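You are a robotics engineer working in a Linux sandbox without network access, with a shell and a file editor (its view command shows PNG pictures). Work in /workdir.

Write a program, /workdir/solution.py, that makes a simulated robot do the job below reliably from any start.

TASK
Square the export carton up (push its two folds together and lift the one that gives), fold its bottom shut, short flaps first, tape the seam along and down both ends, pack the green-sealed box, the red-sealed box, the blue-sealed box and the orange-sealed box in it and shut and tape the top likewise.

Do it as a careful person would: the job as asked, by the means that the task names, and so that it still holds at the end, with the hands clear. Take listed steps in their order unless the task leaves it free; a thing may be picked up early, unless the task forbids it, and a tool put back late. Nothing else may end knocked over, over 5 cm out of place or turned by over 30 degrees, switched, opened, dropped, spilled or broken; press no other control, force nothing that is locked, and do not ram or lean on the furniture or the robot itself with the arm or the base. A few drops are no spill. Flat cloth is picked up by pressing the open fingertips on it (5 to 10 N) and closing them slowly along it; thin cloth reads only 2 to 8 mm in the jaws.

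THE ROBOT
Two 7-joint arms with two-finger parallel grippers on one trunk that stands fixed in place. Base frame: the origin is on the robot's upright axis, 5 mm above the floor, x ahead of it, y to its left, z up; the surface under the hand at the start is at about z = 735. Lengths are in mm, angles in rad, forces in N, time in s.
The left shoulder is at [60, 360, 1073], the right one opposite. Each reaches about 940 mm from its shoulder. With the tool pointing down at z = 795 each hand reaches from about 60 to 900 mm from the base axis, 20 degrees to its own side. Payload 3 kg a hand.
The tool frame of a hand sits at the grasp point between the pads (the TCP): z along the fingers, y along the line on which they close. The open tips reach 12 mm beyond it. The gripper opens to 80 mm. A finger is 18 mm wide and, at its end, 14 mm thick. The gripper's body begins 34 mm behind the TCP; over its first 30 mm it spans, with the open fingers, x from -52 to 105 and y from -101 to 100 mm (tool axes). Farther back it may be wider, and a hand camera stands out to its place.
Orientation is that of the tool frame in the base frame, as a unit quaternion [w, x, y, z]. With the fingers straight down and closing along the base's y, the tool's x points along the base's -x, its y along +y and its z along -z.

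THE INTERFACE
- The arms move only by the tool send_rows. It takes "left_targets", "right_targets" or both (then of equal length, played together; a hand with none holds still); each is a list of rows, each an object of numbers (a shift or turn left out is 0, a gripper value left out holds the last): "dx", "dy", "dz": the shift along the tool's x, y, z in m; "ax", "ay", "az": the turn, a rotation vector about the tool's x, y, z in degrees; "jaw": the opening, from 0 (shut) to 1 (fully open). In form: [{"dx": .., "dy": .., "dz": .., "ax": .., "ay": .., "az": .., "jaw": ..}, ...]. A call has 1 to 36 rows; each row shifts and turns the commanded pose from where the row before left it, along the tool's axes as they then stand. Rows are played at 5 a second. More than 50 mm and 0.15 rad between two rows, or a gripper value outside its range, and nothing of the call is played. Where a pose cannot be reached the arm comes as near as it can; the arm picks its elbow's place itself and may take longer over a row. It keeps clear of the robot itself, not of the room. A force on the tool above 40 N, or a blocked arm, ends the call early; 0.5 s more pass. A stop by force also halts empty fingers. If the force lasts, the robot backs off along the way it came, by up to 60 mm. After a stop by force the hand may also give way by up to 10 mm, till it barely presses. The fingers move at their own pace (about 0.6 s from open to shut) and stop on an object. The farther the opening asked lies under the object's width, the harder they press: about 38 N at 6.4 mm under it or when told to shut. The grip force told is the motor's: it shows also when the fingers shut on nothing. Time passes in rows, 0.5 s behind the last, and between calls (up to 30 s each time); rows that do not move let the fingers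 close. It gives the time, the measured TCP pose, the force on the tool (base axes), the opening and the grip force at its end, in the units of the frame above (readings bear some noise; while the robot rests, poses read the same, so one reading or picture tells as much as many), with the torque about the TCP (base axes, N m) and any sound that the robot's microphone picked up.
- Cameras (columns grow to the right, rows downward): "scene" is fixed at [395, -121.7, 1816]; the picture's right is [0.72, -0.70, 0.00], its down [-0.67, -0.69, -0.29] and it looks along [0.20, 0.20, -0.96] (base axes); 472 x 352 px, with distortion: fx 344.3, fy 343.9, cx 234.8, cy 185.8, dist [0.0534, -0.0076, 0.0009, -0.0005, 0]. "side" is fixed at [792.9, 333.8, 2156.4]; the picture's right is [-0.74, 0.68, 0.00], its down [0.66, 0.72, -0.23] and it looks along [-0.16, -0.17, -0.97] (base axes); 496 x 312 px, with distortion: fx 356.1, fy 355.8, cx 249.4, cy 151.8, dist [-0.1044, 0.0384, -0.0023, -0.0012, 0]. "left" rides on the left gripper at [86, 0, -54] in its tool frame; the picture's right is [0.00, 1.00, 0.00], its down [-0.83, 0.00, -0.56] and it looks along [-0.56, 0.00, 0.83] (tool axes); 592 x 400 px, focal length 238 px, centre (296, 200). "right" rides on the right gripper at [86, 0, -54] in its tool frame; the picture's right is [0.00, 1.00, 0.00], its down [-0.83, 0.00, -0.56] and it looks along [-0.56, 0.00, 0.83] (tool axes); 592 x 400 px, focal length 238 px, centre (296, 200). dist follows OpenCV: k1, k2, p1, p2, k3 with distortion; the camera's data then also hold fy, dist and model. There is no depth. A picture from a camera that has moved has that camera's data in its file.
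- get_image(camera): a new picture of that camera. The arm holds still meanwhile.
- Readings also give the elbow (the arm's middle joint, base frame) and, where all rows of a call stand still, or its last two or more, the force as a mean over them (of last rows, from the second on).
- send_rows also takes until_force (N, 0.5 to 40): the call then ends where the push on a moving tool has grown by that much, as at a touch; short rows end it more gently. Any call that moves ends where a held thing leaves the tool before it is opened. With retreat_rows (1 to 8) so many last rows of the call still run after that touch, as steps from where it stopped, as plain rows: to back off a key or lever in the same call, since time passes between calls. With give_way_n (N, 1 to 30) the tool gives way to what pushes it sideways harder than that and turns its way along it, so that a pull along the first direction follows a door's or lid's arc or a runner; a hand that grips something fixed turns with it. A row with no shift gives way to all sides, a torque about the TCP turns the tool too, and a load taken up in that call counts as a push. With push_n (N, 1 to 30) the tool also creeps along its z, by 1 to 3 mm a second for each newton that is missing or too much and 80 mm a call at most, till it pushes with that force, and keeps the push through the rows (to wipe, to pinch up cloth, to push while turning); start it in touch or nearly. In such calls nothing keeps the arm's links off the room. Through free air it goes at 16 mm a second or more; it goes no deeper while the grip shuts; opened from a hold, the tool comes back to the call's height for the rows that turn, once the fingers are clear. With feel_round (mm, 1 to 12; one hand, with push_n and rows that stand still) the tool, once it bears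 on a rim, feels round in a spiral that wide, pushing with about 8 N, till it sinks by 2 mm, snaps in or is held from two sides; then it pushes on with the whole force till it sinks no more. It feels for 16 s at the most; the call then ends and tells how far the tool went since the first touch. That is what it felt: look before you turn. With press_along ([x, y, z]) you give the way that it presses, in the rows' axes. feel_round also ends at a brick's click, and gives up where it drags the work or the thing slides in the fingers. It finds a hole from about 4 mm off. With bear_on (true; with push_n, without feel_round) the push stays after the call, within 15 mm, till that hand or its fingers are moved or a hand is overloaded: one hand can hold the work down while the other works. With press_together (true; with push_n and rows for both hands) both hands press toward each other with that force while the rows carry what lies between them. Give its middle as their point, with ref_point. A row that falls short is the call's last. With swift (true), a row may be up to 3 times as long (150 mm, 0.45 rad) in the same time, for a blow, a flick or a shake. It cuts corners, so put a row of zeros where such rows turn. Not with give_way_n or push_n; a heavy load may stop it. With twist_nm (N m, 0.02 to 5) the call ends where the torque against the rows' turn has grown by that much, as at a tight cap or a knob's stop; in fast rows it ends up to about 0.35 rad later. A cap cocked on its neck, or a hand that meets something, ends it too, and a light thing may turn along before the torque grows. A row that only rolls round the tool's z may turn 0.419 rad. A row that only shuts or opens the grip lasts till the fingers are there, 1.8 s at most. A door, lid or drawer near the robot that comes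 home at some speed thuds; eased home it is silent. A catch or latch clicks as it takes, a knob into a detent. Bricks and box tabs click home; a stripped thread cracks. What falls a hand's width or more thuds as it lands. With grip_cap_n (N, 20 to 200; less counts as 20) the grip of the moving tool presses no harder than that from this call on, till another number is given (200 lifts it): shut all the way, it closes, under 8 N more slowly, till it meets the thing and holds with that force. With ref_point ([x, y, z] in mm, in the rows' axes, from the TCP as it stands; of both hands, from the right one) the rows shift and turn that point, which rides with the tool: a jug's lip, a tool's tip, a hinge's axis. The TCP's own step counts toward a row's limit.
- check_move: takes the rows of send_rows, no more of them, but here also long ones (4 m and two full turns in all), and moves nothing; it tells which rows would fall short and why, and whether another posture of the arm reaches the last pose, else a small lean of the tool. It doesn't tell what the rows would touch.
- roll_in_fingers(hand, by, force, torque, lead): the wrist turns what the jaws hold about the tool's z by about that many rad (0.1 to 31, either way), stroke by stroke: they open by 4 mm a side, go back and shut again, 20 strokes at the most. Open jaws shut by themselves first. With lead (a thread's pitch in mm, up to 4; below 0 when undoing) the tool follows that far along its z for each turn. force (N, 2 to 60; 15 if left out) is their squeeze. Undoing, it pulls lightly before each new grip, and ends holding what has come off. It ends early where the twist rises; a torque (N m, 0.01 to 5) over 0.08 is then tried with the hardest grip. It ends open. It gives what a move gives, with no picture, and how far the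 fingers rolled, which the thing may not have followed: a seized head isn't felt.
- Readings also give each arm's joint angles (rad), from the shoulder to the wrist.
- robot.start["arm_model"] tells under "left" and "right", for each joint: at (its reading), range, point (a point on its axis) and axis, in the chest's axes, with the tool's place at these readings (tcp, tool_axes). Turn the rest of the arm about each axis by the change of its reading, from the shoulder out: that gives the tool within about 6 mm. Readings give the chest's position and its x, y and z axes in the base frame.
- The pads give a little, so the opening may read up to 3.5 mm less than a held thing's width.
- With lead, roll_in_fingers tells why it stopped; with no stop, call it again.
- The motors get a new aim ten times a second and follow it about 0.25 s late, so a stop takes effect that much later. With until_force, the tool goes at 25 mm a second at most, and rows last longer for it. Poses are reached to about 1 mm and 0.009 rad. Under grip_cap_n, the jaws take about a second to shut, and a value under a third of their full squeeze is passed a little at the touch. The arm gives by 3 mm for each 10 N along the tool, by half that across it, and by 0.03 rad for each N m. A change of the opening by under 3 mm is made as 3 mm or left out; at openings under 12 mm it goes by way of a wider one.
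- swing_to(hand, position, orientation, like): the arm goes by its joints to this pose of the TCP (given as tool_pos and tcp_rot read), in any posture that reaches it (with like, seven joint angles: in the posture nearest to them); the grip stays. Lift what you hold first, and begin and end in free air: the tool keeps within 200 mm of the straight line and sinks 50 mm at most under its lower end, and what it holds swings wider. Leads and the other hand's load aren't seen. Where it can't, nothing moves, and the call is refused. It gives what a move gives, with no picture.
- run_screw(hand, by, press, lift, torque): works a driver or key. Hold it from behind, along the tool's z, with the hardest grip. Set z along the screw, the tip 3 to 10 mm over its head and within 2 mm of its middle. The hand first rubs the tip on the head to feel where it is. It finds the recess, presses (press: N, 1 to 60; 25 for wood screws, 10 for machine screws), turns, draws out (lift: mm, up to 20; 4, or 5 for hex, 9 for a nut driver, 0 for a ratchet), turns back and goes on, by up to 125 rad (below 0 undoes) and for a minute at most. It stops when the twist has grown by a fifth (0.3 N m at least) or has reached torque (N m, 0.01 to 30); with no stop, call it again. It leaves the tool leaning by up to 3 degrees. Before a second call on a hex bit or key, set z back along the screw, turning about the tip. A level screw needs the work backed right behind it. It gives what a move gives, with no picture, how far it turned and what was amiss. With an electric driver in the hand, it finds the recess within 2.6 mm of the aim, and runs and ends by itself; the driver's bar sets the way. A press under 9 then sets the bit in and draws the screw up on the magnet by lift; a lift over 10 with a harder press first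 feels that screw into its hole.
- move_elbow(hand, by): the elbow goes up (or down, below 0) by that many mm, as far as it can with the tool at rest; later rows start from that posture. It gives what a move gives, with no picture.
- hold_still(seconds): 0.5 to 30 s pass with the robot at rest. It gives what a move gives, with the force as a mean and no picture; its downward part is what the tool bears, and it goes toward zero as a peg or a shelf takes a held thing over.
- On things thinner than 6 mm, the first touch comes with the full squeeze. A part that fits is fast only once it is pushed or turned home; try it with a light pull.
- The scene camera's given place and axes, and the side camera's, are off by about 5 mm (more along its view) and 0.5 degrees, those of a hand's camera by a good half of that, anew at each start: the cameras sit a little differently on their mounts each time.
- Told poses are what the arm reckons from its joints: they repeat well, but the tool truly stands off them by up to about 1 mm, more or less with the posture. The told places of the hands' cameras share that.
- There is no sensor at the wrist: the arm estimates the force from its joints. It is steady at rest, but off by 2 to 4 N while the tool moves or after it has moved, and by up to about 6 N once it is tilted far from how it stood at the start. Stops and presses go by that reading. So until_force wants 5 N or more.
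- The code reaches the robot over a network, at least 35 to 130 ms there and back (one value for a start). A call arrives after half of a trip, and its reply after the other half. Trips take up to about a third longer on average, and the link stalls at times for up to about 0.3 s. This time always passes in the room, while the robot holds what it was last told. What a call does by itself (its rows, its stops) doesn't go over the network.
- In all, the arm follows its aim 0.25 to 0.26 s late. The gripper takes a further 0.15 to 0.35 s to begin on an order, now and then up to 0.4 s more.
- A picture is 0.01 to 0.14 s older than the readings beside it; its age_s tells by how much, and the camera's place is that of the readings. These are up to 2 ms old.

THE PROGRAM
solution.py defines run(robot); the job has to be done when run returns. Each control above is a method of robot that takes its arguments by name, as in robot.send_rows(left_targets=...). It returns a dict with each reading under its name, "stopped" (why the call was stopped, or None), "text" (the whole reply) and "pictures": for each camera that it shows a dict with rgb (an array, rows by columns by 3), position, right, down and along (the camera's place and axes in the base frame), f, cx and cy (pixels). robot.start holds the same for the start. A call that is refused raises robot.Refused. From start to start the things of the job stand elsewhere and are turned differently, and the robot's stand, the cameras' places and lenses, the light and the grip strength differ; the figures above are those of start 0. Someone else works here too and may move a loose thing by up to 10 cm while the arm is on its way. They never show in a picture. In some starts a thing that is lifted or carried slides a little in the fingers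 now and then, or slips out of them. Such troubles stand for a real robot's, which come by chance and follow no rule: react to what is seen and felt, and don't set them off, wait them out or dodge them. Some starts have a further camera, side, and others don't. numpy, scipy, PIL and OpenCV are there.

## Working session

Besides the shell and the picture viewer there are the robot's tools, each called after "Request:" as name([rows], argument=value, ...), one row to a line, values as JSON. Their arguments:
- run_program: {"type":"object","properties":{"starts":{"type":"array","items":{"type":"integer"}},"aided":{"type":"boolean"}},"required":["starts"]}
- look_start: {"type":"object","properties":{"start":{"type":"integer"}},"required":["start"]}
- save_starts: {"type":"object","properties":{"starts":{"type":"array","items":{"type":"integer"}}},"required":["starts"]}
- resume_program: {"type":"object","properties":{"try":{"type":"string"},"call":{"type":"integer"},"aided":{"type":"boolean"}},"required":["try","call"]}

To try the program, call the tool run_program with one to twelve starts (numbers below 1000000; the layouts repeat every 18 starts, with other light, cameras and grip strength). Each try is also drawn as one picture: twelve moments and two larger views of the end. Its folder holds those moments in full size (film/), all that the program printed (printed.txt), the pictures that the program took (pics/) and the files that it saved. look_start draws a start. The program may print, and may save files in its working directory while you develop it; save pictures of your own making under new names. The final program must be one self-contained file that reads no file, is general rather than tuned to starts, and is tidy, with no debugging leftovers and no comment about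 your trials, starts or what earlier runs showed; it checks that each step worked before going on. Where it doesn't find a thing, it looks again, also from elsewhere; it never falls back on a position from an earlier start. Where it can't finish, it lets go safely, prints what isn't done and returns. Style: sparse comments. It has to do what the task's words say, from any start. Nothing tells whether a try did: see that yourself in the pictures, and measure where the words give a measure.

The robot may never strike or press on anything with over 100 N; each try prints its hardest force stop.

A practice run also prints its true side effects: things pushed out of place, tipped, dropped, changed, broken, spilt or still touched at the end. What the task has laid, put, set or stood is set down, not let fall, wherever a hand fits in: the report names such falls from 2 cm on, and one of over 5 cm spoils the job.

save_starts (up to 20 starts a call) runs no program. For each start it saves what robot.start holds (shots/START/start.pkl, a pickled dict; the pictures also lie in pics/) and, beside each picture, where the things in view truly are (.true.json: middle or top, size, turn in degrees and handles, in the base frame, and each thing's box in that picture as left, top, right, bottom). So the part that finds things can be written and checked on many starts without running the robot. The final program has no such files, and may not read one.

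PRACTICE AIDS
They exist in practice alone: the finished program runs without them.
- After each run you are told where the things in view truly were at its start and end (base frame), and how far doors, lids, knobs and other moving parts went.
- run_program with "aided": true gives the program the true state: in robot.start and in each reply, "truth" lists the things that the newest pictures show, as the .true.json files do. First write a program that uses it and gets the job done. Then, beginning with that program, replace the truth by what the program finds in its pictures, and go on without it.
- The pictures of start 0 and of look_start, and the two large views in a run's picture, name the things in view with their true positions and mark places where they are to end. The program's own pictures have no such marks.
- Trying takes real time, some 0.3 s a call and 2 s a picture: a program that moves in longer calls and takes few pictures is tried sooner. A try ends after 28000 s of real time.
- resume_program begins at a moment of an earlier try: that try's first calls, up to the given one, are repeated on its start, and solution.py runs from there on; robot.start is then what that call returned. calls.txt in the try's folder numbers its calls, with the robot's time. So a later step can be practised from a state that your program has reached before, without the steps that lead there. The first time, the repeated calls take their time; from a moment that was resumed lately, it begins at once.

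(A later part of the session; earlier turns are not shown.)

```bash
cd /workdir && cat src/a_base.py src/b_move.py
```

```text
"""Erect a flat carton, tape its bottom, pack four sealed boxes in it and tape its top.

Lengths are in mm and angles in degrees. A pose is (position, rotation matrix[, jaw opening]).
"""
import contextlib
import functools
import itertools
import re

import cv2
import numpy as np
from scipy import ndimage
from scipy.spatial.transform import Rotation

X, Y, Z = np.eye(3)
FLAT = np.array([1.0, 1.0, 0.0])
SIDES = {"left": 1, "right": -1}
SEALS = ("green", "red", "blue", "orange")

LENGTH, WIDTH, HEIGHT, FLAP, BOARD = 209.5, 149.5, 151.0, 75.0, 3.5
HALF_FLAT, FLAT_TOP = (LENGTH + WIDTH) / 2, 13.1
BOX_TOP = 130.0
TIP, PALM = 12.0, 34.0
CAMERA, CAMERA_VIEW = np.array([86.0, 0.0, -54.0]), np.array([-0.56, 0.0, 0.83])
RIM_OVER, RIM_UPRIGHT = FLAP + HEIGHT, HEIGHT + 1.2
GUN_WRIST = -190.0
GUN_HUB, GUN_GRIP, GUN_ROLLER = np.array([[37.0, 9.8, 53.4], [-40.0, -17.5, 29.0], [141.5, -50.5, 29.0]])
GUN_ROLL, GUN_HANDLE = np.array([[37.0, 9.8, 29.0], [-87.5, -17.5, 29.0]])
# Ways for the gun to lie: roll, pitch and the height of its middle.
FACE_UP, PLATE_UP, ON_EDGE = (0, 0, 29), (180, 3, 27), [(90, 7, 46), (-90, 22, 50), (-90, 0, 65), (-90, -20, 77)]


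class Trouble(Exception):
    """A step did not work."""


def require(condition, otherwise):
    if not condition:
        raise Trouble(otherwise)


def vec(*values):
    return np.array(values, float)


def unit(v):
    return v / np.linalg.norm(v)


def sin(angle):
    return np.sin(np.radians(angle))


def cos(angle):
    return np.cos(np.radians(angle))


def heading(v):
    return np.degrees(np.arctan2(v[1], v[0]))


def wrap(angle, period=360):
    return (angle + period / 2) % period - period / 2


def rot(axis, angle):
    return Rotation.from_rotvec(axis * np.radians(angle)).as_matrix()


def frame(z, x):
    z = unit(z)
    x = unit(x - z * (z @ x))
    return np.c_[x, np.cross(z, x), z]


def grid(*axes):
    return np.array(list(itertools.product(*axes)), float)


def raised(pose, by):
    return (pose[0] + Z * by,) + tuple(pose[1:])


def withdrawn(pose, by):
    return pose[0] - by * pose[1][:, 2], pose[1]


# ---------------------------------------------------------------- moving

class Site:
    """A frame that stands on the table."""

    def __init__(self, x=0.0, y=0.0, turn=0.0, z=0.0):
        self.origin, self.axes = vec(x, y, z), rot(Z, turn)

    def world(self, points):
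        return self.origin + points @ self.axes.T

    def local(self, points):
        return (points - self.origin) @ self.axes

    def pose(self, pose):
        return (self.world(pose[0]), self.axes @ pose[1]) + tuple(pose[2:])


class ArmModel:
    def __init__(self, start, hand):
        model, chest = start["arm_model"][hand], vec(*start["chest position"])
        self.rest, self.limits = vec(*model["at"]), np.array(model["range"]).T
        self.points, self.axes = np.array(model["point"]) + chest, np.array([unit(vec(*a)) for a in model["axis"]])
        self.tool, self.tool_axes = vec(*model["tcp"]) + chest, np.array(model["tool_axes"]).T
        self.roll_sign = np.sign(self.axes[6] @ self.tool_axes[:, 2])

    def forward(self, joints):
        turn, shift, points, axes = np.eye(3), np.zeros(3), [], []
        steps = Rotation.from_rotvec(self.axes * (joints - self.rest)[:, None]).as_matrix()
        for point, axis, step in zip(self.points, self.axes, steps):
            points.append(turn @ point + shift)
            axes.append(turn @ axis)
            shift, turn = shift + turn @ (point - step @ point), turn @ step
        return turn @ self.tool + shift, turn @ self.tool_axes, np.array(points), np.array(axes)

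    def posture(self, pose, wrist=None):
        """Joint angles for the pose, and the degrees left to the nearest limit (below 0: no reach).

        The elbow is up, unless the last joint's angle is given.
        """
        bearing = heading(pose[0] - 200 * pose[1][:, 2] - self.points[0]) * self.axes[0, 2]
        if wrist is None:
            joints, free = np.radians(vec(bearing, 0, 0, 115, 0, 60, 0)), np.arange(7) != 2
            level = self.forward(joints)[1].T @ pose[1]
            joints[6] = self.roll_sign * np.arctan2(level[1, 0] - level[0, 1], level[0, 0] + level[1, 1])
        else:
            joints, free = np.radians(vec(bearing, 30, 0, 125, 0, 5, wrist)), np.arange(7) != 6
        for _ in range(25):
            tool, turn, points, axes = self.forward(joints)
            miss = np.r_[(pose[0] - tool) / 300, Rotation.from_matrix(pose[1] @ turn.T).as_rotvec()]
            slopes = np.r_[np.cross(axes, tool - points).T / 300, axes.T] * free
            step = slopes.T @ np.linalg.solve(slopes @ slopes.T + 1e-3 * np.eye(6), miss)
            joints += step / max(1, abs(step).max() / 0.4)
            if abs(miss).max() < 1e-3:
                break
        middle = self.limits[:, 6].mean()
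        joints[6] = middle + wrap(joints[6] - middle, 2 * np.pi)
        spare = np.degrees(np.r_[joints - self.limits[0], self.limits[1] - joints, joints[3] - 0.6].min())
        return joints, spare if abs(miss).max() < 0.005 else -20 - 100 * abs(miss).max()

    def forearm(self, pose):
        """Points about 45 mm under the skin of the forearm, which bulges towards the robot's middle."""
        _, _, points, axes = self.forward(self.posture(pose)[0])
        back, bulge = unit(points[3] - points[5]), -np.sign(self.points[0, 1]) * axes[5]
        return points[5] + np.array([(0, 0), (0, 80), (100, 70), (220, 0)]) @ (back, bulge)

    def lifted(self, pose, height):
        """The pose at no less than this height, drawn in towards the shoulder as far as the arm's length demands."""
        place = np.maximum(pose[0], (-np.inf, -np.inf, height))
        arm = place - 210 * pose[1][:, 2] - self.points[0]
        excess = np.linalg.norm(arm) - 760 if place[2] > pose[0][2] else 0
        return place - 1.2 * max(excess, 0) * unit(arm * FLAT), pose[1]


class Hands:
    def __init__(self, robot):
        self.robot, self.reply = robot, robot.start
        self.models = {hand: ArmModel(robot.start, hand) for hand in SIDES}
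        self.aim = {hand: self.pose(hand) for hand in SIDES}
        self.loaded = set()
        self.heard = ""

    def read(self, hand, name):
        return np.array(self.reply[f"{hand}_{name}"], float)

    def pose(self, hand):
        return self.read(hand, "tool_pos"), Rotation.from_quat(np.roll(self.read(hand, "tcp_rot"), -1)).as_matrix()

    def jaw(self, hand):
        return float(self.read(hand, "gripper_width"))

    def wait(self, seconds):
        self.reply = self.robot.hold_still(seconds=seconds)

    def paths(self, ways, step, turn):
        """Cut the hands' waypoints into equally many short steps; rolls go the way the wrist allows."""
        paths = {hand: [self.aim[hand]] for hand in ways}
        wrists = {hand: model.roll_sign * (self.read(hand, "joint angles")[6] - model.limits[:, 6].mean())
                  for hand, model in self.models.items()}
        for i in range(max(map(len, ways.values()))):
            legs, count = {}, 1
            for hand, way in ways.items():
                start, goal = paths[hand][-1], way[min(i, len(way) - 1)]
                change = start[1].T @ goal[1]
                lean = np.cross(Z, change[:, 2])
                lean *= np.arctan2(np.linalg.norm(lean), change[2, 2]) / (np.linalg.norm(lean) + 1e-12)
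                roll = (Rotation.from_rotvec(-lean) * Rotation.from_matrix(change)).as_rotvec()[2]
                if abs(roll) > 0.6 and abs(wrists[hand] + roll) > np.pi:
                    roll -= 2 * np.pi * np.sign(roll)
                wrists[hand] += roll
                legs[hand] = start, goal, lean, roll
                count = max(count, np.linalg.norm(goal[0] - start[0]) / step,
                            np.degrees(np.linalg.norm(lean + roll * Z)) / turn)
            for hand, (start, goal, lean, roll) in legs.items():
                for part in np.linspace(0, 1, int(np.ceil(count - 1e-6)) + 1)[1:]:
                    change = Rotation.from_rotvec(lean * part) * Rotation.from_rotvec(Z * roll * part)
                    paths[hand].append((start[0] + (goal[0] - start[0]) * part, start[1] @ change.as_matrix()) + goal[2:])
        return {hand: path[1:] for hand, path in paths.items()}

    def rows(self, hand, path):
        rows = []
        for before, pose in zip([self.aim[hand]] + path, path):
            shift = (pose[0] - before[0]) @ before[1] / 1000
            turn = np.degrees(Rotation.from_matrix(before[1].T @ pose[1]).as_rotvec())
            values = np.r_[shift, turn, np.clip(pose[2:], 0, 80) / 80].tolist()
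            rows.append(dict(zip(("dx", "dy", "dz", "ax", "ay", "az", "jaw"), values)))
        return rows

    def move(self, site=Site(), left=None, right=None, step=35, turn=7, **options):
        """Go through poses given in the site's frame. Tells whether an awaited touch ended the move."""
        ways = {hand: [site.pose(pose) for pose in (way if isinstance(way, list) else [way])]
                for hand, way in zip(SIDES, (left, right)) if way is not None}
        may_go_on = step <= 10 and "until_force" not in options
        for _ in range(12):
            paths = self.paths(ways, step, turn)
            targets = {f"{hand}_targets": self.rows(hand, path[:36]) for hand, path in paths.items()}
            self.reply = self.robot.send_rows(**targets, **options)
            self.heard += self.reply["text"].partition("heard:")[2].split("\n")[0]
            stop, short = self.reply["stopped"] or "", re.search(r"out of reach.*", self.reply["text"])
            cut = stop or short and short.group()
            self.aim.update({hand: self.pose(hand) if cut else path[:36][-1][:2] for hand, path in paths.items()})
            if "as was asked" in stop:
                return True
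            if "passed its limit" in stop and may_go_on:
                may_go_on = False
            elif stop and "left the tool" not in stop or any(f"({hand} hand)" in stop for hand in self.loaded):
                self.halt(stop)
            done = int(re.search(r"\d+", cut).group()) if cut else 36
            for hand, path in paths.items():
                give = (25 if path[done:] else 12) + 0.6 * np.linalg.norm(self.read(hand, "force"))
                if not stop and np.linalg.norm(self.pose(hand)[0] - path[:done][-1][0]) > give:
                    self.halt(f"the {hand} hand fell short of its pose")
                ways[hand] = path[done:]
            if not all(ways.values()):
                return False
        return self.halt("the way is out of reach")

    def halt(self, reason):
        self.aim = {hand: self.pose(hand) for hand in SIDES}
        raise Trouble(reason)

    def swing(self, hand, pose, wrist=None):
        """Go through free air by the joints, so that the elbow ends where it should."""
        joints = self.models[hand].posture(pose, wrist)[0]
        if abs(joints - self.read(hand, "joint angles")).max() > 0.2:
            with contextlib.suppress(self.robot.Refused):
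                self.reply = self.robot.swing_to(hand=hand, position=pose[0].tolist(), like=joints.tolist(),
                                                 orientation=np.roll(Rotation.from_matrix(pose[1]).as_quat(), 1).tolist())
                stop = self.reply["stopped"]
                self.aim[hand] = self.pose(hand) if stop else pose[:2]
                return require(not stop, stop)
        return self.move(**{hand: pose[:2]})

    def rise(self, height, hands=SIDES, **pace):
        ways = {hand: [raised(self.aim[hand], min(50, height - self.aim[hand][0][2])),
                       self.models[hand].lifted(self.aim[hand], height)]
                for hand in hands if self.aim[hand][0][2] < height - 5}
        if ways:
            self.move(**ways, **pace)

    def travel(self, site, height, **goals):
        """Rise to a height over the table, go across and come down to the goals."""
        def room_for(hand):
            return min(np.linalg.norm(goals[hand][0] - pose[0]) for other, pose in self.aim.items() if other != hand)

        goals, height = {hand: site.pose(goal) for hand, goal in goals.items()}, site.origin[2] + height
        self.rise(height, goals)
        for hand in sorted(goals, key=room_for, reverse=True):
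            self.swing(hand, self.models[hand].lifted(goals[hand], height))
        self.move(**goals)

    def grip(self, hand, force, jaw=0):
        self.move(**{hand: self.aim[hand] + (jaw,)}, grip_cap_n=force)
        self.loaded.add(hand)
        return self.jaw(hand)

    def release(self, hand, jaw):
        self.loaded.discard(hand)
        self.move(**{hand: [self.aim[hand] + (jaw,)] * 4})


def both(pose_for):
    return {hand: pose_for(side) for hand, side in SIDES.items()}
```

```bash
cd /workdir && cat src/c_see.py src/d_find.py src/e_poses.py
```

```text
# ---------------------------------------------------------------- seeing

COLOUR_BLEED = 0.8


class Eye:
    """What has been learnt about one hand camera: its colour cast and how it sits on its mount."""

    def __init__(self):
        self.gain = None
        self.mount = np.zeros(6)


class Shot:
    """A hand camera's picture, white-balanced on the blue table."""

    def __init__(self, picture, eye, hand):
        self.eye = eye
        self.place = vec(*picture["position"])
        self.axes = np.c_[picture["right"], picture["down"], picture["along"]]
        self.focal, self.middle = picture["f"], vec(picture["cx"], picture["cy"]) - 0.5
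        rgb = cv2.GaussianBlur(np.asarray(picture["rgb"], np.float32), (0, 0), 0.7) + 8
        if eye.gain is None:
            ratio = rgb[..., 0] / rgb[..., 2]
            table = np.median(rgb[ratio < np.percentile(ratio, 40)], axis=0)
            eye.gain = np.float32(vec(0.85, 1.0, 1.14) * table[1] / table)
        self.rgb = rgb * eye.gain
        red, green, blue = np.log(self.rgb).transpose(2, 0, 1)
        self.warm, self.green, self.light = red - blue, green - (red + blue) / 2, green
        self.masks = {"brown": np.clip((self.warm + 0.3) / 0.7, 0, 1), "red": np.clip(self.green / -0.33, 0, 1)}
        self.open = np.zeros(rgb.shape[:2], np.float32)
        self.open[2:-14, 2:-2] = 1
        position, turn, jaw = hand
        finger = np.r_[grid((-12, 11), (-3, 17), (-8, 13)), grid((-14, 14), (2, 31), (-36,))] + Y * jaw / 2
        for side in (1, -1):
            self.leave_out(position + finger * vec(1, side, 1) @ turn.T)

    def pixels(self, points, mount=None):
        mount = self.eye.mount if mount is None else mount
        seen = (points - self.place) @ self.axes - mount[:3]
        seen = seen @ Rotation.from_rotvec(np.radians(mount[3:])).as_matrix()
        return seen[..., :2] / np.maximum(seen[..., 2:], 1) * self.focal + self.middle

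    def at(self, image, points):
        return sample(image, self.pixels(points))

    def leave_out(self, faces):
        cv2.fillConvexPoly(self.open, cv2.convexHull(np.int32(self.pixels(faces.reshape(-1, 3)))), 0)


def sample(image, pixels):
    return ndimage.map_coordinates(image, [pixels[..., 1], pixels[..., 0]], order=1)


def block(low, high):
    corners = grid(*zip(low, high))
    return corners[[[0, 1, 3, 2], [4, 5, 7, 6], [0, 1, 5, 4], [2, 3, 7, 6], [0, 2, 6, 4], [1, 3, 7, 5]]]


def carton_faces(corner, flaps):
    """Both faces of all panels; x along the long walls, y to the top. Flaps: bottom, then top; long first."""
    slant = WIDTH * vec(cos(corner), 0, sin(corner))
    folds = np.array([0 * X, LENGTH * X, LENGTH * X + slant, slant]) - (LENGTH * X + slant) / 2
    faces = []
    for i in range(4):
        a, b = folds[i], folds[(i + 1) % 4]
        along = unit(b - a)
        out = vec(along[2], 0, -along[0])
        a, b = a + out * BOARD / 2, b + out * BOARD / 2
        hinge = HEIGHT / 2 - BOARD * (i % 2)
        panels = [(a - Y * hinge, b - Y * hinge, 2 * hinge * Y, out)]
        for end, fold in ((-Y, flaps[i]), (Y, flaps[4 + i])):
            panels.append((a + end * hinge + along * BOARD, b + end * hinge - along * BOARD,
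                           FLAP * (end * cos(fold) - out * sin(fold)), out * cos(fold) + end * sin(fold)))
        for p, q, span, normal in panels:
            faces += [np.array([p, q, q + span, p + span]) + normal * BOARD * half for half in (0.5, -0.5)]
    return np.array(faces)


def rim_points(faces):
    steps = np.linspace(0.08, 0.92, 7)[:, None]
    edges = np.roll(faces, -1, axis=1) - faces
    return faces[:, :, None] + edges[:, :, None] * steps


def outline(shot, faces):
    """Which rim points of the faces lie on their silhouette, and the outward normals there."""
    points = rim_points(faces)
    rays = faces - shot.place - shot.axes @ shot.eye.mount[:3]
    planes = np.cross(rays, np.roll(rays, -1, axis=1))
    planes *= -np.sign(np.einsum("fek,fk->fe", planes, rays.mean(axis=1)))[..., None]
    planes /= np.linalg.norm(planes, axis=-1, keepdims=True) + 1e-9
    sight = points - (faces - rays)[0, 0]
    keep = sight @ shot.axes[:, 2] > 20
    for aside in (0.001, 0.016):
        beside = sight / np.linalg.norm(sight, axis=-1, keepdims=True) + planes[:, :, None] * aside
        keep[keep] = ~(np.einsum("nk,fek->nfe", beside[keep], planes) < 0).all(axis=-1).any(axis=-1)
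    normals = (planes @ shot.axes)[..., :2]
    normals /= np.linalg.norm(normals, axis=-1, keepdims=True) + 1e-9
    return keep, np.broadcast_to(normals[:, :, None], points.shape[:3] + (2,))[keep]


def search(shots, colour, model, guess, reach, turns, step=12):
    """The shift and turn of the guess (x, y, heading, ...) whose silhouette best frames the colour."""
    steps = np.arange(-(reach // step), reach // step + 1) * step
    shifts = grid(steps, steps, (0,))
    masks = [cv2.GaussianBlur(np.float32(shot.masks[colour] > 0.7) * shot.open, (0, 0), 3) for shot in shots]
    found = []
    for turn in turns:
        state = vec(*guess)
        state[2] += turn
        faces, score = model(state), 0
        for shot, mask in zip(shots, masks):
            keep, normals = outline(shot, faces)
            pixels = shot.pixels(rim_points(faces)[keep][::2] + shifts[:, None])
            inside, outside = (sample(mask, pixels + normals[::2] * by) for by in (-4, 6))
            score = score + (inside - outside).mean(axis=1)
        state[:2] += shifts[score.argmax(), :2]
        found.append((score.max(), state))
    return max(found, key=lambda entry: entry[0])[1]


def find_edges(shot, colour, faces, reach):
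    keep, normals = outline(shot, faces)
    pixels = shot.pixels(rim_points(faces)[keep])
    offsets = np.arange(-reach - 3, reach + 3.1, 0.25)
    profile = sample(shot.masks[colour], pixels[:, None] + normals[:, None] * offsets[:, None])
    drop = (profile[:, 8:-16] - profile[:, 16:-8]) * (profile[:, :-24] > 0.7) * (profile[:, 24:] < 0.62)
    edges = pixels + normals * (offsets[12 + drop.argmax(axis=1), None] - COLOUR_BLEED)
    visible = sample(shot.open, pixels) > 0.99
    good = visible & (drop.max(axis=1) > 0.15) & (sample(shot.open, edges + 2 * normals) > 0.99)
    keep[keep] = good
    return keep, normals[good], edges[good], visible.sum()


def fit(shots, colour, model, guess, spread, eyes=()):
    """Lay the model's silhouette on the colour's edges. Gives its state and the share of it that matches.

    The mounts of the given eyes are fitted along with it and returned behind the state.
    """
    count = len(guess)
    prior = np.r_[guess, np.zeros(6 * len(eyes))]
    spread = np.r_[spread, [2, 2, 3, 0.25, 0.25, 0.25] * len(eyes)]
    state, free = prior.copy(), np.flatnonzero(spread)

    def misses(values, edges):
        points = rim_points(model(values[:count]))
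        mounts = dict(zip(eyes, values[count:].reshape(-1, 6)))
        return np.concatenate([((shot.pixels(points[keep], mounts.get(shot.eye)) - found) * normals).sum(axis=1)
                               for shot, (keep, normals, found, _) in zip(shots, edges)])

    for reach in (14, 10, 7, 5, 5, 5):
        edges = [find_edges(shot, colour, model(state[:count]), reach) for shot in shots]
        miss = misses(state, edges)
        if len(miss) < 12:
            return state, 0.0
        slopes = np.array([misses(state + np.eye(len(state))[i] * 0.02, edges) - miss for i in free]).T / 0.02
        change = np.zeros(len(free))
        for scale in np.geomspace(reach / 2, reach / 7, 4):
            weighted = slopes.T * 0.5 / (1 + ((miss + slopes @ change) / scale) ** 2)
            change = -np.linalg.solve(weighted @ slopes + np.diag(spread[free] ** -2.0),
                                      weighted @ miss + (state - prior)[free] / spread[free] ** 2)
        state[free] += change
    return state, (abs(misses(state, edges)) < 1.5).sum() / sum(entry[3] for entry in edges)


def gun_ring(radius, z):
    return np.array([GUN_HUB * FLAT + vec(radius * cos(a), radius * sin(a), z) for a in range(0, 360, 30)])


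def gun_faces():
    """The red parts of the tape gun: the hub of the roll and the handle."""
    ring = gun_ring(35.7, GUN_HUB[2])
    hub = [ring[[i, i + 1, 10 - i, 11 - i]] for i in range(5)]
    return np.concatenate([hub] + [block((x, -26.5, 14), (x + 31, -8.7, 44)) for x in np.arange(-149.5, -30, 31)])


def slot_depth(shots, state):
    """How dark the slots are that a flat carton in this state would show."""
    lines = grid(np.arange(-12, 13) + (WIDTH - LENGTH) / 2, np.r_[-140:-84:5, 85:141:5], (11,))
    lines = (lines @ rot(Z, state[2]).T + state[[0, 1, 3]]).reshape(25, 2, -1, 3)
    across = np.array([shot.at(shot.light, lines).mean(axis=2) for shot in shots])
    brown = np.array([shot.at(shot.masks["brown"] * shot.open, lines).mean(axis=(0, 2)) for shot in shots])
    return ((np.minimum(across[:, :-10], across[:, 10:]) - across[:, 5:-5]).max(axis=1) * (brown > 0.8)).sum()


def seal_mask(shot, seal):
    tint = {"green": shot.green / 0.4, "red": shot.green / -0.3, "blue": (shot.warm + 0.3) / -0.3,
            "orange": (shot.warm - 2 * abs(shot.green)) / 0.7}[seal]
    return np.clip(tint, 0, 1) * shot.open


def find_box(shots, seal, near, reach, headings=range(0, 180, 10)):
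    """Middle of the box's top, its heading and how well it matches (0 to 1)."""
    spots = grid(np.arange(-77.5, 78, 5), np.arange(-17.5, 18, 5), (0,))
    top, middle = abs(spots[:, 1]) < 12, abs(spots[:, 0]) < 25
    spots[:, 1] *= 1.25
    tints = [seal_mask(shot, seal) for shot in shots]
    whites = [np.clip(1.3 - (abs(shot.warm) + abs(shot.green)) * 4, 0, 1) * shot.open for shot in shots]

    def best(places, turns):
        found = []
        for turn in turns:
            points, score = places[:, None] + spots @ rot(Z, turn).T, 0
            for shot, tint, white in zip(shots, tints, whites):
                pixels = shot.pixels(points)
                ends, sides = pixels[:, top & ~middle], pixels[:, ~top & ~middle]
                contrast = sample(shot.light, ends).mean(axis=1) - sample(shot.light, sides).mean(axis=1)
                score = score + (sample(tint, pixels[:, top & middle]).mean(axis=1) * sample(white, ends).mean(axis=1)
                                 * np.tanh(np.maximum(contrast + 0.1, 0) * 2))
            found.append((places[score.argmax()], turn, score.max() / len(shots)))
        return max(found, key=lambda entry: entry[2])

    steps = np.arange(-reach, reach + 1, 6)
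    places = near + grid(steps, steps, (0,))
    tinted = sum(shot.at(cv2.blur(tint, (5, 5)), places) for shot, tint in zip(shots, tints))
    place, turn, _ = best(places[np.argsort(-tinted)[:300]], headings)
    steps = np.arange(-5, 6, 2)
    return best(place + grid(steps, steps, (0,)), turn + steps)


def fit_box(shot, top, turn):
    ends = np.array([block((23 * side, -12.5, 0), (82.5 * side, 12.5, 0))[4] for side in (1, -1)])

    def model(state):
        return Site(*state, top[2]).world(ends)

    guess, palest = vec(*top[:2], turn), shot.rgb.min(axis=2)
    shot.masks["white"] = np.clip(2 * palest / shot.at(palest, model(guess).mean(axis=1)).mean() - 1, 0, 1)
    state = fit([shot], "white", model, guess, (4, 4, 3))[0]
    return vec(*state[:2], top[2]), state[2]


def carton_model(lie, table):
    """State: x, y, heading, corner angle, height error and the eight flaps' folds."""
    def model(state):
        corner = state[3]
        axes, height = {"flat": (np.eye(3), BOARD + WIDTH / 2 * sin(corner)),
                        "lying": (rot(Y, corner - 180), BOARD + LENGTH / 2 * sin(corner)),
                        "over": (rot(X, -90), RIM_OVER - HEIGHT / 2),
                        "upright": (rot(X, 90), RIM_UPRIGHT - HEIGHT / 2)}[lie]
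        return Site(*state[:3], table + height + state[4]).world(carton_faces(corner, state[5:]) @ axes.T)

    return model


def fallen(points, lie):
    """Where points of the gun are when it has rolled and pitched into this lie."""
    roll, pitch, height = lie
    return (points - 29 * Z) @ (rot(Y, -pitch) @ rot(X, roll)).T + height * Z


def gun_overlap(shot, site, lie):
    """Pixels that are red (1) or orange (2) in both, and in either, the picture and a gun that lies there."""
    from_plate = (site.local(shot.place) - fallen(0 * Z, lie)) @ (fallen(Z, lie) - fallen(0 * Z, lie)) < 0
    tape = np.array([(x, y, z) for x, y in ((82, 41), (131, -57), (152, -52)) for z in (4, 54)])
    plate = np.array([(-37, 22, 0), (68, 22, 0), (146, -50, 0), (139, -58, 0), (-37, -34, 0)])
    parts = [(gun_faces()[5:].reshape(-1, 3), 1), (tape, 2), (np.r_[gun_ring(55, 4), gun_ring(55, 54)], 2),
             (gun_ring(36, 4 if from_plate else 54), 1)] + [(plate, 0)] * int(from_plate)
    drawn = np.zeros(shot.open.shape, np.uint8)
    for points, colour in parts:
        cv2.fillConvexPoly(drawn, cv2.convexHull(np.int32(shot.pixels(site.world(fallen(points, lie))) + 0.5)), colour)
    near = cv2.dilate(drawn, np.ones((21, 21))) * shot.open > 0
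    seen = np.where(shot.masks["red"][near] > 0.5, 1, 2 * (shot.masks["brown"][near] > 0.7))
    return np.array([[join(drawn[near] == colour, seen == colour).sum() for colour in (1, 2)]
                     for join in (np.logical_and, np.logical_or)])


def find_fallen_gun(shots, near, table):
    """Find the handle, then the lie and place that best explain what is round it; and how well (0 to 1)."""
    def handle(lie):
        return lambda state: Site(*state, table).world(fallen(gun_faces()[5:], lie))

    rough, found = search(shots, "red", handle(FACE_UP), near, 400, range(0, 180, 10), 10), []
    for lie, turn in itertools.product([FACE_UP, PLATE_UP] + ON_EDGE, rough[2] - vec(0, 180)):
        middle = Site(*rough).world(GUN_HANDLE) - rot(Z, turn) @ fallen(GUN_HANDLE, lie)
        state = fit(shots, "red", handle(lie), vec(*middle[:2], wrap(turn)), (15, 15, 8))[0]
        for place in state + np.arange(-60, 61, 4)[:, None] * (rot(Z, state[2]) @ X):
            shared, either = sum(gun_overlap(shot, Site(*place, table), lie) for shot in shots)
            found.append((lie, place, np.sqrt(np.prod(shared / (either + 100)))))
    return max(found, key=lambda entry: entry[2])


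def slid_gun(points, droop, slide):
    """Where points of the gun are once it has drooped about the grip and slid along its handle."""
    return GUN_GRIP + (points - GUN_GRIP + slide * X) @ rot(Y, droop).T


def find_gun_slide(shot, place):
    """Droop, slide and match (0 to 1) of the held gun's hub; place maps the unslid gun to the room."""
    rings = GUN_HUB + np.array([[radius * vec(cos(a), sin(a), 0) for a in range(140, 280, 8)]
                                for radius in (31, 34, 35.5, 38.5, 40, 43)])
    slides = grid(np.arange(-6, 50, 0.7), np.arange(-20, 21))
    red = shot.at(np.float32(shot.green < -0.08), place(np.array([slid_gun(rings, *slide) for slide in slides])))
    score = (red[:, :3] - red[:, 3:]).mean(axis=(1, 2))
    return *slides[score > score.max() - 0.02].mean(axis=0), score.max()


# ---------------------------------------------------------------- hand poses, each in its thing's frame

def leaning(out, lean):
    """Fingers down, with the wrist leant and the camera turned towards out."""
    return frame(-Z * cos(lean) - out * sin(lean), out)


def viewing(target, out, lean, distance):
    turn = leaning(out, lean)
    return target - turn @ (CAMERA + distance * CAMERA_VIEW), turn, 80


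def slope(angle):
    return vec(cos(angle), 0, sin(angle))


def pusher(fold, lean):
    """Both open fingers against the fold that stays on the table."""
    turn = leaning(X, -lean)
    return fold + (16 * sin(lean) + lean ** 2 / 600) * Z - turn @ vec(9, 0, TIP), turn, 80


def lifter(point, lean, jaw):
    """Jaws astride the fold that rises, the outer fingertip at the point."""
    turn = frame(-slope(90 - lean), Y)
    return point - turn @ vec(0, jaw / 2, TIP), turn, jaw


def astride(fold, corner, rise, lean, jaw):
    """One fingertip on each of the two walls that meet in the fold; the long one rises by rise."""
    short, long = -slope(corner + rise), -slope(rise)
    short_face, long_face = BOARD * slope(corner + rise - 90), BOARD * slope(rise + 90)
    depth = np.linalg.lstsq(np.c_[short, -long], jaw * slope(-lean) - short_face + long_face, rcond=None)[0][0]
    return lifter(fold + depth * short + short_face, lean, jaw)


def tipping(edge, angle):
    """Pinching the upper flap of a sleeve that lies along y and is tipped up about its far lower edge."""
    turn = rot(-X, angle)
    return edge + turn @ vec(0, -276, LENGTH + 1.5 * BOARD), turn @ frame(Y, X)


def station(out, rim):
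    return out * 150 + (rim + 160) * Z, leaning(out, 12), 80


def on_flap(hinge, out, fold, radius, lean, inside=False, back=0):
    turn = leaning(out, lean)
    face, up = out * cos(fold) + Z * sin(fold), Z * cos(fold) - out * sin(fold)
    if not inside and fold < -lean:
        return hinge + FLAP * up + BOARD * face + turn @ vec(9 + back, 0, FLAP - radius - TIP), turn, 60
    face, back = (-face, back) if inside else (face, back + BOARD)
    return hinge + radius * up + back * face + turn @ vec(9 * np.sign(face @ turn[:, 0]), 0, -TIP), turn, 60


def in_long_flap(rim, side, fold, back=0):
    return on_flap(vec(0, side * WIDTH / 2, rim), side * Y, fold, 62, np.interp(fold, (-40, 0), (20, 14)), True, back)


def on_long_flap(rim, side, fold, back=0):
    radius = np.interp(fold, (-50, 0, 30, 90), (62, 52, 54, 42))
    lean = np.interp(fold, (-15, 0, 40, 90), (0, 5, 18, 25))
    return on_flap(vec(-20 * side, side * WIDTH / 2, rim), side * Y, fold, radius, lean, back=back)


def on_short_flap(rim, side, fold, back=0):
    radius, lean = np.interp(fold, (50, 135, 165), (60, 40, 32)), np.interp(fold, (20, 100, 150), (6, 22, 12))
    return on_flap(vec(-side * LENGTH / 2, 0, rim - BOARD), -side * X, fold, radius, lean, back=back)


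def on_long_wall(rim, side, inside, gap):
    return on_flap(vec(0, side * WIDTH / 2, rim), side * Y, 0, -13, 12 if inside else 20, inside, gap)[:2] + (20,)


def holding_down(point, bearing, lean):
    turn = leaning(rot(Z, bearing) @ X, lean)
    return point - turn @ vec(9, 0, TIP), turn, 80


def squeezing(side, middle, roll, gap):
    """The left hand lies level and rolls the carton; the right one is its pivot."""
    wall = WIDTH / 2 + BOARD + gap
    if side < 0:
        turn = leaning(-Y, 45)
        return middle - wall * Y - turn @ vec(-9, 0, TIP), turn, 0
    camera, dip = rot(Y, roll) @ -Z, -6 * cos(roll)
    turn = frame(-Y * cos(dip) - camera * sin(dip), camera)
    return middle + (wall + abs(9 * sin(dip))) * Y - turn @ (TIP * Z), turn, 60


def on_gun(droop=0, slide=0):
    return GUN_GRIP - slide * X, leaning(X, -16 - droop)


def on_fallen_gun(lie):
    """A plate that lies uppermost covers the usual place of the grip."""
    return fallen(on_gun(slide=20 * (lie == PLATE_UP))[0], lie), on_gun()[1]


def gun_on_its_roll():
    """Holding a gun that was picked up plate up, turned to stand on its roll with the handle clear of the table."""
    gun = rot(Y, 24) @ rot(X, -90)
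    return 55 * Z + gun @ (on_gun(slide=20)[0] - GUN_ROLL), gun @ rot(X, 180) @ on_gun()[1]


def rolling(roller, steep, hold=on_gun()):
    """Holding the gun upright over the seam, its roller at the given point and its handle rising by steep.

    A low handle is also swung a little towards the arm, which would not reach it otherwise.
    """
    gun = rot(Z, np.interp(steep, (40, 56), (12, 0))) @ frame(Y, -slope(steep))
    return roller + gun @ (hold[0] - GUN_ROLLER) + 2.5 * Z, gun @ hold[1]
```

```bash
cd /workdir && cat src/f_room.py src/h_run.py src/z_dev.py
```

```text
# ---------------------------------------------------------------- choosing places to work

HAND_BALLS = np.r_[grid((0,), (-45, 45), (-5,), (15,)), grid((0,), (-75, -38, 0, 38, 75), (-60, -78), (27,)),
                   [[-38, 0, -55, 20], [88, 0, -60, 21], [0, 0, -135, 48], [0, 0, -215, 70]]]
GUN_PARTS = ((-154, -30, 0), (-20, -5, 46)), ((-25, -46, 0), (92, 65, 58)), ((80, -63, 0), (154, 10, 58))
STAND_PART = (-97, -120, 0), (97, 120, BOX_TOP)


def hand_balls(poses):
    return np.concatenate([np.c_[pose[0] + HAND_BALLS[:, :3] @ pose[1].T, HAND_BALLS[:, 3]] for pose in poses])


def slab_balls(half_length, half_width, height):
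    return grid(np.linspace(-half_length, half_length, 13), np.linspace(-half_width, half_width, 11), (height,), (0,))


FLAT_BALLS = slab_balls(HALF_FLAT, HEIGHT / 2 + FLAP, 8)


class Room:
    """The table's front edge, the wall at its left and what stands on it."""

    def __init__(self, shots, table, carton, gun, stand):
        self.table = table
        self.blocks = [(gun, *part) for part in GUN_PARTS] + [(stand, *STAND_PART)]
        self.corner = vec(150, -600)
        cells = grid(np.arange(150, 1150, 10), np.arange(-600, 1000, 10), (table,)).reshape(100, 160, 3)
        known = [carton] + [site.world(block(vec(*low) - 15, vec(*high) + 15)) for site, low, high in self.blocks]
        bare, other = np.zeros((2, 100, 160), bool)
        for shot in shots:
            for faces in known:
                shot.leave_out(faces)
            seen, warm = shot.at(shot.open, cells) > 0.99, shot.at(cv2.blur(shot.warm, (5, 5)), cells)
            bare |= seen & (warm < -0.19)
            other |= seen & (warm > -0.1)
        bare = ndimage.binary_opening(bare, iterations=2)
        pieces = ndimage.label(bare | ~other)[0]
        top = cells[bare & (pieces == np.bincount(pieces[bare]).argmax())]
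        sides = min((rot(Z, turn)[:, :2] * vec(-1, 1) for turn in range(-15, 16)),
                    key=lambda normals: ((top - vec(650, 100, 0)) @ normals).max(axis=0).sum())
        self.front, self.wall = ((normal, (top @ normal).max()) for normal in sides.T)
        other &= ~bare & (self.within(self.front, cells) > 40) & (self.within(self.wall, cells) > 40)
        self.others = ndimage.distance_transform_edt(~ndimage.binary_opening(other, iterations=2)) * 10

    @staticmethod
    def within(border, points):
        return border[1] - points @ border[0]

    def clearance(self, balls, places):
        """The least gap round balls (x, y, z, radius) that are set down at each place (x, y, heading)."""
        turns = Rotation.from_rotvec(np.radians(places[:, 2:]) * Z).as_matrix()
        points = balls[:, :3] @ turns.transpose(0, 2, 1) + (places * FLAT + self.table * Z)[:, None]
        cell = np.clip(np.int32(np.round((points[..., :2] - self.corner) / 10)), 0, np.array(self.others.shape) - 1)
        gaps = [self.within(self.wall, points) + 10, self.others[cell[..., 0], cell[..., 1]] + 0.25 * balls[:, 2]]
        for site, low, high in self.blocks:
            outside = np.maximum(low - site.local(points), site.local(points) - high)
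            gaps.append(np.linalg.norm(np.maximum(outside, 0), axis=-1)
                        + np.minimum(outside[..., :2].max(axis=-1), 0) * (outside[..., 2] <= 0))
        return (np.min(gaps, axis=0) - balls[:, 3]).min(axis=1)


def best_place(room, models, places, balls, poses, worth):
    """The place that leaves most room round the hands and at the joints' limits."""
    balls = np.r_[balls, hand_balls(poses["left"] + poses["right"])]
    worth = worth - 30 * np.exp(-room.clearance(balls, places) / 8)
    best, best_worth = places[0], -np.inf
    for i in np.argsort(-worth)[:120]:
        if worth[i] <= best_worth:
            break
        site = Site(*places[i], room.table)
        spare = min(models[hand].posture(site.pose(pose))[1] for hand in SIDES for pose in poses[hand])
        if worth[i] - 30 * np.exp(-spare / 5) > best_worth:
            best, best_worth = places[i], worth[i] - 30 * np.exp(-spare / 5)
    return best


def opening_place(room, models, here):
    places = np.r_[[here], grid(np.arange(440, 660, 20), np.arange(0, 300, 20), (here[2], -138, -125, -110))]
    places = places[(room.within(room.front, places * FLAT) > 140) & (abs(places[:, 2] + 114) < 31)]
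    poses = {"left": [pusher(-HALF_FLAT * X, 5), pusher(-135 * X, 43), pusher(-150 * X + 100 * Z, 20)],
             "right": [lifter(vec(HALF_FLAT + 10, 0, 8), 12, 60), lifter(vec(HALF_FLAT, 0, 14), 25, 56),
                       lifter(vec(80, 0, 280), 34, 28), lifter(vec(110, 0, 380), 0, 0)]}
    change = abs(places - here)
    effort = np.linalg.norm(change, axis=1) / 150 + 3 * change.any(axis=1) + 2 * (change[:, 2] > 0)
    return best_place(room, models, places, FLAT_BALLS, poses, -effort)


def slide_via(room, here, goal):
    """Where to slide the flat carton, unturned, so that both legs of its way to the goal are clear."""
    vias = np.r_[[here, (*goal[:2], here[2])], here + grid(range(-180, 61, 30), range(-120, 121, 30), (0,))]
    ways = np.concatenate([np.linspace(here, vias, 8), np.linspace(vias, goal, 8)])
    gaps = room.clearance(FLAT_BALLS, ways.reshape(-1, 3)).reshape(16, -1)
    cost = np.exp(-gaps / 8).sum(axis=0) + np.linalg.norm(np.diff(ways, axis=0), axis=2).sum(axis=0) / 300
    if goal[2] != here[2]:
        cost += np.exp((75 - gaps[8]) / 25) / 3
    cost[2:] += 0.3
    return vias[cost.argmin()]


def dragging_hands(room, here, goal):
    """One fingertip on the carton's middle to shift it, or two on its flaps to turn it as well."""
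    if goal[2] == here[2]:
        return {"left": (TIP * Z, leaning(rot(Z, 150 - here[2]) @ X, 0), 0)}
    way = np.linspace(here, goal, 5)
    choices = []
    for spots in itertools.permutations(grid((-125, -70, 70, 125), (-110, 110), (TIP,)), 2):
        across = spots[0] - spots[1]
        apart = min((rot(Z, place[2]) @ across)[1] for place in way)
        poses = {hand: (spot, leaning(side * unit(across), 4), 0) for (hand, side), spot in zip(SIDES.items(), spots)}
        gap = room.clearance(hand_balls(poses.values()), way).min()
        choices.append((min(apart, 230) + 6 * min(gap, 20) - Site(*here).world(spots[1])[0] / 10, poses))
    return max(choices, key=lambda choice: choice[0])[1]


def squaring_place(room, models, work):
    places = grid(np.arange(410, 560, 15), np.arange(0, 260, 15), (work[2] - 155,))
    places = places[room.within(room.front, places * FLAT) > 50]
    poses = {"left": [tipping(vec(-75, 149 - back, 0), 0) for back in (0, 50)],
             "right": [lifter(vec(15, 0, 350), 0, 30), lifter(vec(15, 0, 145), 0, 30), lifter(vec(-155, 0, 215), -10, 30)]}
    balls = np.r_[slab_balls(170, 155, 60), slab_balls(160, 155, 10)]
    return best_place(room, models, places, balls, poses, -np.linalg.norm((places - work + 60 * X)[:, :2], axis=1) / 100)


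def work_place(room, models):
    places = grid(np.arange(450, 561, 15), np.arange(40, 261, 20), np.arange(-32, -11, 4))
    places = places[room.within(room.front, places * FLAT) > 135]
    poses = both(lambda side: [squeezing(side, 128 * Z, 0, 20), squeezing(side, 101 * Z, 180, 20),
                               raised(on_short_flap(RIM_OVER, side, 0, 15), 45),
                               on_short_flap(RIM_UPRIGHT, side, 0, 15), in_long_flap(RIM_UPRIGHT, side, -90)])
    poses["left"] += [rolling(vec(x, 0, rim - 54), steep, on_gun(10)) for rim in (RIM_OVER, RIM_UPRIGHT)
                      for x, steep in ((-128, 95), (130, 40))]
    poses["left"] += [Site(turn=-155).pose(tipping(-106 * Y, 36)), rolling(vec(125, 120, RIM_UPRIGHT), 63, on_gun(10))]
    poses["right"].append(holding_down(vec(0, -62, RIM_OVER), -90, 45))
    return best_place(room, models, places, slab_balls(110, 80, 10), poses, 0)


def gun_shift(room, models, gun, lie, least):
    """How to slide a fallen gun so that it can be gripped or toppled."""
    shifts = grid(range(-180, 181, 30), range(-180, 181, 30), (0,))
    ways = np.linalg.norm(shifts, axis=1)
    allowed = (ways >= least) & ((ways == 0) | (room.within(room.front, gun * FLAT + shifts) > 120))
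    balls = np.r_[slab_balls(150, 60, 30) + (0, 85 * sin(lie[0]), 0, 0), hand_balls([on_fallen_gun(lie)])]
    poses = {"left": [(vec(-100, 0, 130), leaning(rot(Z, 180 - gun[2]) @ X, 0))], "right": []}
    return best_place(room, models, gun + shifts[allowed], balls, poses, -(ways / 40 + 4 * (ways > 0))[allowed]) - gun


def rolling_over_place(room, models):
    places = grid(np.arange(400, 800, 50), np.arange(200, 700, 50), np.arange(-180, 180, 30))
    places = places[room.within(room.front, places * FLAT) > 200]
    hold = gun_on_its_roll()
    balls = np.r_[slab_balls(190, 110, 30) - (65, 80, 0, 0), hand_balls([withdrawn(hold, 130)])]
    return best_place(room, models, places, balls, {"left": [hold, withdrawn(hold, 70), raised(hold, 220)], "right": []}, 0)


def poking(room, model, points):
    """Poses for the shut fingertips at points over the table, leant and turned as room and reach allow."""
    choices = []
    for bearing, lean in itertools.product(range(0, 360, 30), range(-40, 41, 20)):
        turn = leaning(rot(Z, bearing) @ X, lean)
        way = [(point - turn @ (TIP * Z), turn, 0) for point in points]
        spare = min(model.posture(raised(pose, room.table))[1] for pose in (way[0], way[-1]))
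        choices.append((min(room.clearance(hand_balls(way), np.zeros((1, 3)))[0], 2 * spare, 30) - abs(lean) / 5, way))
    return max(choices, key=lambda choice: choice[0])[1]



def run(robot):
    job = Job(robot)
    steps = job.steps()
    for done, (name, step) in enumerate(steps):
        if not job.attempt(name, step):
            print("Not done:", "; ".join(name for name, _ in steps[done:]))
            return
    print("The carton is packed and taped.")
# ---- DEV ONLY
import builtins, pickle, base64, zlib, sys, traceback
np.set_printoptions(precision=1,suppress=True,linewidth=250)
def print(*a):
    with open('log.txt','a') as f: builtins.print(*a,file=f)
I=lambda v:'['+' '.join(str(int(round(x))) for x in v)+']'
class Spy:
    def __init__(s,r): s.r=r; s.start=r.start; s.Refused=r.Refused; s.n=CALL0; s.truth={}; s.pics=0
    def __getattr__(s,name):
        def f(**k):
            s.n+=1
            if s.n>1500: raise SystemError('too many calls')
            try: r=getattr(s.r,name)(**k)
            except s.Refused as e: print(f'  {s.n} {name} REFUSED',[x.name for x in traceback.extract_stack() if hasattr(Job,x.name)][-2:],str(e)[:200]); raise
            if name=='get_image': s.pics+=1; s.truth.update({t['name'].replace('export carton ',''):t for t in r.get('truth',[])})
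            else:
                s.truth={}
                fr=[x for x in traceback.extract_stack() if hasattr(Job,x.name) and x.name not in('move','close_in','roll')]
                hs=[h for h in SIDES if h+'_targets' in k or k.get('hand')==h] or SIDES
                ex=[l.split('; the commanded')[0].replace('the force on the tool changed by as much as was asked','touch')[:200] for l in r['text'].split('\n') if l and not l.startswith(('hardest','time_s','left_','right_','chest','stops so','left joints allow','right joints allow'))]
                o=''
                with open('q.txt','a') as fq: builtins.print(s.n,name,fr[-1].name if fr else '',r['time_s'],*[I(np.degrees(r[h+'_joint angles']))+I(r[h+'_elbow'])+I(r[h+'_tool_pos']) for h in SIDES],file=fq)
                if getattr(JOB,'room',None):
                    P=JOB.hands.models['left'].forward(np.array(r['left_joint angles']))[2]; gap=JOB.room.within(JOB.room.wall,P[[2,3,4]])
                    if gap.min()<105: o+=f' WALL{I(gap)}'
                if name!='send_rows': o+=' '+name[:5]
                for h in hs:
                    q=np.degrees(r[h+'_joint angles']); lim=np.degrees(np.array(s.start['arm_model'][h]['range']).T) if 'arm_model' in s.start else LIM
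                    odd=abs(sin(q[2])*sin(q[1]))>.4 or min((q-lim[0]).min(),(lim[1]-q).min())<3
                    o+=f" {h[0]} F{I(r[h+'_force'])} w{r[h+'_gripper_width']:.1f}"+(f" Q{I(q)}" if odd else '')
                    if h=='left' and any('lay_tape' in x.name for x in fr) and JOB.carton is not None: o+=f" T{r[h+'_torque']@JOB.site.axes[:,1]:.2f}"
                if fr and any('tape' in x.name for x in fr) and r.get('truth') and 'left' in JOB.hands.loaded:
                    try:
                        t={t['name'].replace('export carton ',''):t for t in r['truth']}; S=JOB.site; c,R,_=true_carton(t); u=R[:,0]*np.sign(R[:,0]@S.axes[:,0])
                        o+=f" c{I(S.local(c)-(JOB.rim-75.5)*Z)} yaw{heading(u@S.axes):.0f} "+' '.join(f"{v['now']:.0f}" for n,v in sorted(t.items()) if 'flap' in n and abs(v['now']-90)>1 and ('bottom' in n)==(JOB.lie=='over'))
                        g=t.get('red tape gun')
                        if g: P=np.array(r['left_tool_pos']); G=Rotation.from_quat(np.roll(r['left_tcp_rot'],-1)).as_matrix()@on_gun()[1].T; o+=f" in{I((vec(*g['centre'])-P)@G+GUN_GRIP-29*Z)}"
                        if g and g['tilt']>80:
                            a=S.local(vec(*g['centre'])); d=S.local(vec(*g['handles'][0]))-a; st=np.degrees(np.arctan2(d[2],d[0]))+10.3
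                            o+=f" gun{I(a+frame(Y,-slope(st))@(GUN_ROLLER*FLAT)-(JOB.rim+BOARD)*Z)} st{st:.0f}"
                    except Exception as e: o+=' ?'
                th=[t for t in r.get('truth',[]) if t['name'].endswith('left wall')]
                if fr and fr[-1].name=='open_carton' and r.get('truth'):
                    try:
                        c,R,a=true_carton({t['name'].replace('export carton ',''):t for t in r['truth']}); S=JOB.site; d=R@(LENGTH*X+WIDTH*slope(a))/2
                        o+=f" near{I(S.local(c-d))} far{I(S.local(c+d))} L{I(S.local(vec(*r['left_tool_pos']))[::2])} R{I(S.local(vec(*r['right_tool_pos']))[::2])}"
                    except Exception: pass
                print(f"  {s.n} {fr[-1].name if fr else ''}"+o,f"th{th[0]['now']:.0f}" if th and fr and fr[-1].name in('square_up','open_carton','follow') else '',*ex)
            return r
        return f
LIM=np.array([[-164,-99,-164,6,-164,-33,-209],[164,99,164,174,164,179,119]])
def true_carton(t):
    th=None
    for n in('left wall','right wall','back wall'):
        if n in t: th=t[n]['now'] if n!='back wall' else 180-t[n]['now']
    d=vec(WIDTH*cos(th),0,WIDTH*sin(th)); C=vec(LENGTH,0,0); M={'left wall':d,'back wall':C+d,'right wall':C}; n=vec(sin(th),0,-cos(th))*1.75
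    for e,s in(('top',1),('bottom',-1)):
        M.update({f'front {e} flap':C/2+s*75.5*Y-1.75*Z,f'back {e} flap':C/2+d+s*75.5*Y+1.75*Z,f'left {e} flap':d/2+s*72*Y-n,f'right {e} flap':C+d/2+s*72*Y+n})
    a=np.array([M[n] for n in M if n in t]); q=np.array([t[n]['pivot'] for n in M if n in t]); R=Rotation.align_vectors(q-q.mean(0),a-a.mean(0))[0].as_matrix()
    return q.mean(0)-R@a.mean(0)+R@(C+d)/2,R,th
def spy_on():
    global fit
    _fit=fit; _init=Shot.__init__
    def init(s,p,e,h): _init(s,p,e,h); s.hand=h
    Shot.__init__=init
    for fn in('find_fallen_gun','gun_shift','rolling_over_place'):
        def logged(*a,_f=globals()[fn],_n=fn):
            r=_f(*a); print('#',_n,r); return r
        globals()[fn]=logged
    def fit(*a,**k):
        r=_fit(*a,**k); fit.last=(a,r); return r
    def wrap_(name,tell):
        old=getattr(Job,name)
        def new(self,*a,**k):
            try: return old(self,*a,**k)
            finally:
                try: print('*',name,f'p{self.hands.robot.pics} m{fit.last[1][1]:.2f}',*tell(self,self.hands.robot.truth,*a))
                except Exception as e: print('*',name,'?',repr(e))
        setattr(Job,name,new)
    def carton(self,t,*a):
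        (shots,_,model,*_),(s,m)=fit.last; yield s[:5]; yield I(s[5:13])
        pickle.dump(([(x.place,x.eye.gain,x.eye.mount,x.hand) for x in shots],fit.last[0][3],fit.last[0][4],s,self.lie,self.table,t),open(f'see{self.hands.robot.pics}.pkl','wb'))
        if m<.4:
            ims=[]
            for x in shots[:2]:
                im=np.uint8(np.clip(x.rgb-8,0,255)).copy()
                for p in x.pixels(rim_points(model(s[:13]))[outline(x,model(s[:13]))[0]]): cv2.circle(im,tuple(np.int32(np.clip(p+.5,-1e4,1e4)).tolist()),1,(255,0,0),-1)
                ims.append(im)
            cv2.imwrite(f'fit{self.hands.robot.pics}.png',np.hstack(ims)[...,::-1])
        if t:
            c,R,th=true_carton(t); yaw=heading(R[:,1])-90 if self.lie=='lying' else heading(R[:,0])
            yield 'err'; yield np.r_[(vec(*s[:2],0)-c*FLAT)@rot(Z,s[2])[:,:2],wrap(s[2]-yaw,180)]; yield f'th{th:.0f} z{c[2]-self.table:.1f}'
            yield ' '.join(f"{''.join(w[0] for w in n.split()[:2])}{v['now']:.0f}" for n,v in sorted(t.items()) if 'flap' in n and abs(v['now'])>2.5 and abs(v['now']-90)>1)
    def gun(self,t,*a):
        yield self.gun; g=t.get('red tape gun')
        if g: yield 'err'; yield (self.gun-vec(*g['centre'][:2],g['yaw']))@rot(Z,g['yaw']); yield f"z{g['centre'][2]-self.table:.1f} tilt{g['tilt']}"
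    def box(self,t,shots,seal,*a):
        p,a=self.boxes[seal]; yield seal; yield I(np.r_[p,a]); g=t.get(seal+'-sealed box')
        if g: yield 'err'; yield (p-g['centre']-63*Z)@rot(Z,a)
    wrap_('see_carton',carton); wrap_('calibrate',carton); wrap_('see_gun',gun); wrap_('see_fallen_gun',gun); wrap_('see_box',box)
def run(robot):
    global JOB
    spy_on(); robot=Spy(robot)
    if STATE:
        JOB=job=Job.__new__(Job); first,d=pickle.loads(zlib.decompress(base64.b64decode(STATE))); job.__dict__=unpack(d); job.hands.robot=robot; job.hands.reply=robot.start if 'left_force' in robot.start else job.hands.reply
    else: JOB=job=Job(robot); first=0
    for k,v in dict(gun_home=job.gun,gun_taken=False,tape_laid=False).items(): job.__dict__.setdefault(k,v)
    job.failures=Trouble,robot.Refused; job.bearings=itertools.cycle((120,40,170,80,0))
    if 'custom' in globals():
        job.hands.aim={h:job.hands.pose(h) for h in SIDES}
        try: return custom(job)
        except Exception: print(traceback.format_exc()); return
    for i,(name,step) in enumerate(job.steps()):
        if i<first: continue
        pickle.dump((robot.n,i,pack(job.__dict__)),open(f'state{i}.pkl','wb'))
        if i>LAST: break
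        print('==',i,name,'call',robot.n,'t',job.hands.reply['time_s'],job.work if i==4 else '')
        try:
            if RETRY:
                if not job.attempt(name,step): print('FAILED',name); return
            else: step()
        except Exception as e:
            print('FAILED',name,repr(e) if isinstance(e,Trouble) else traceback.format_exc())
            for c in('left','right','scene'): robot.get_image(camera=c)
            return
    print('DONE t',job.hands.reply['time_s'])
def pack(o):
    if isinstance(o,dict): return {k:pack(v) if k not in('robot','pictures','survey','failures','bearings') else [] for k,v in o.items()}
    if isinstance(o,(list,tuple)): return type(o)(pack(v) for v in o)
    if type(o).__name__ in('Hands','Eye','Site','Room','ArmModel'): return {'__cls':type(o).__name__,**pack(o.__dict__)}
    return o
def unpack(o):
    if isinstance(o,dict):
        d={k:unpack(v) for k,v in o.items() if k!='__cls'}
        if '__cls' not in o: return d
        c=globals()[o['__cls']]; x=c.__new__(c); x.__dict__=d; return x
    if isinstance(o,(list,tuple)): return type(o)(unpack(v) for v in o)
    return o
```

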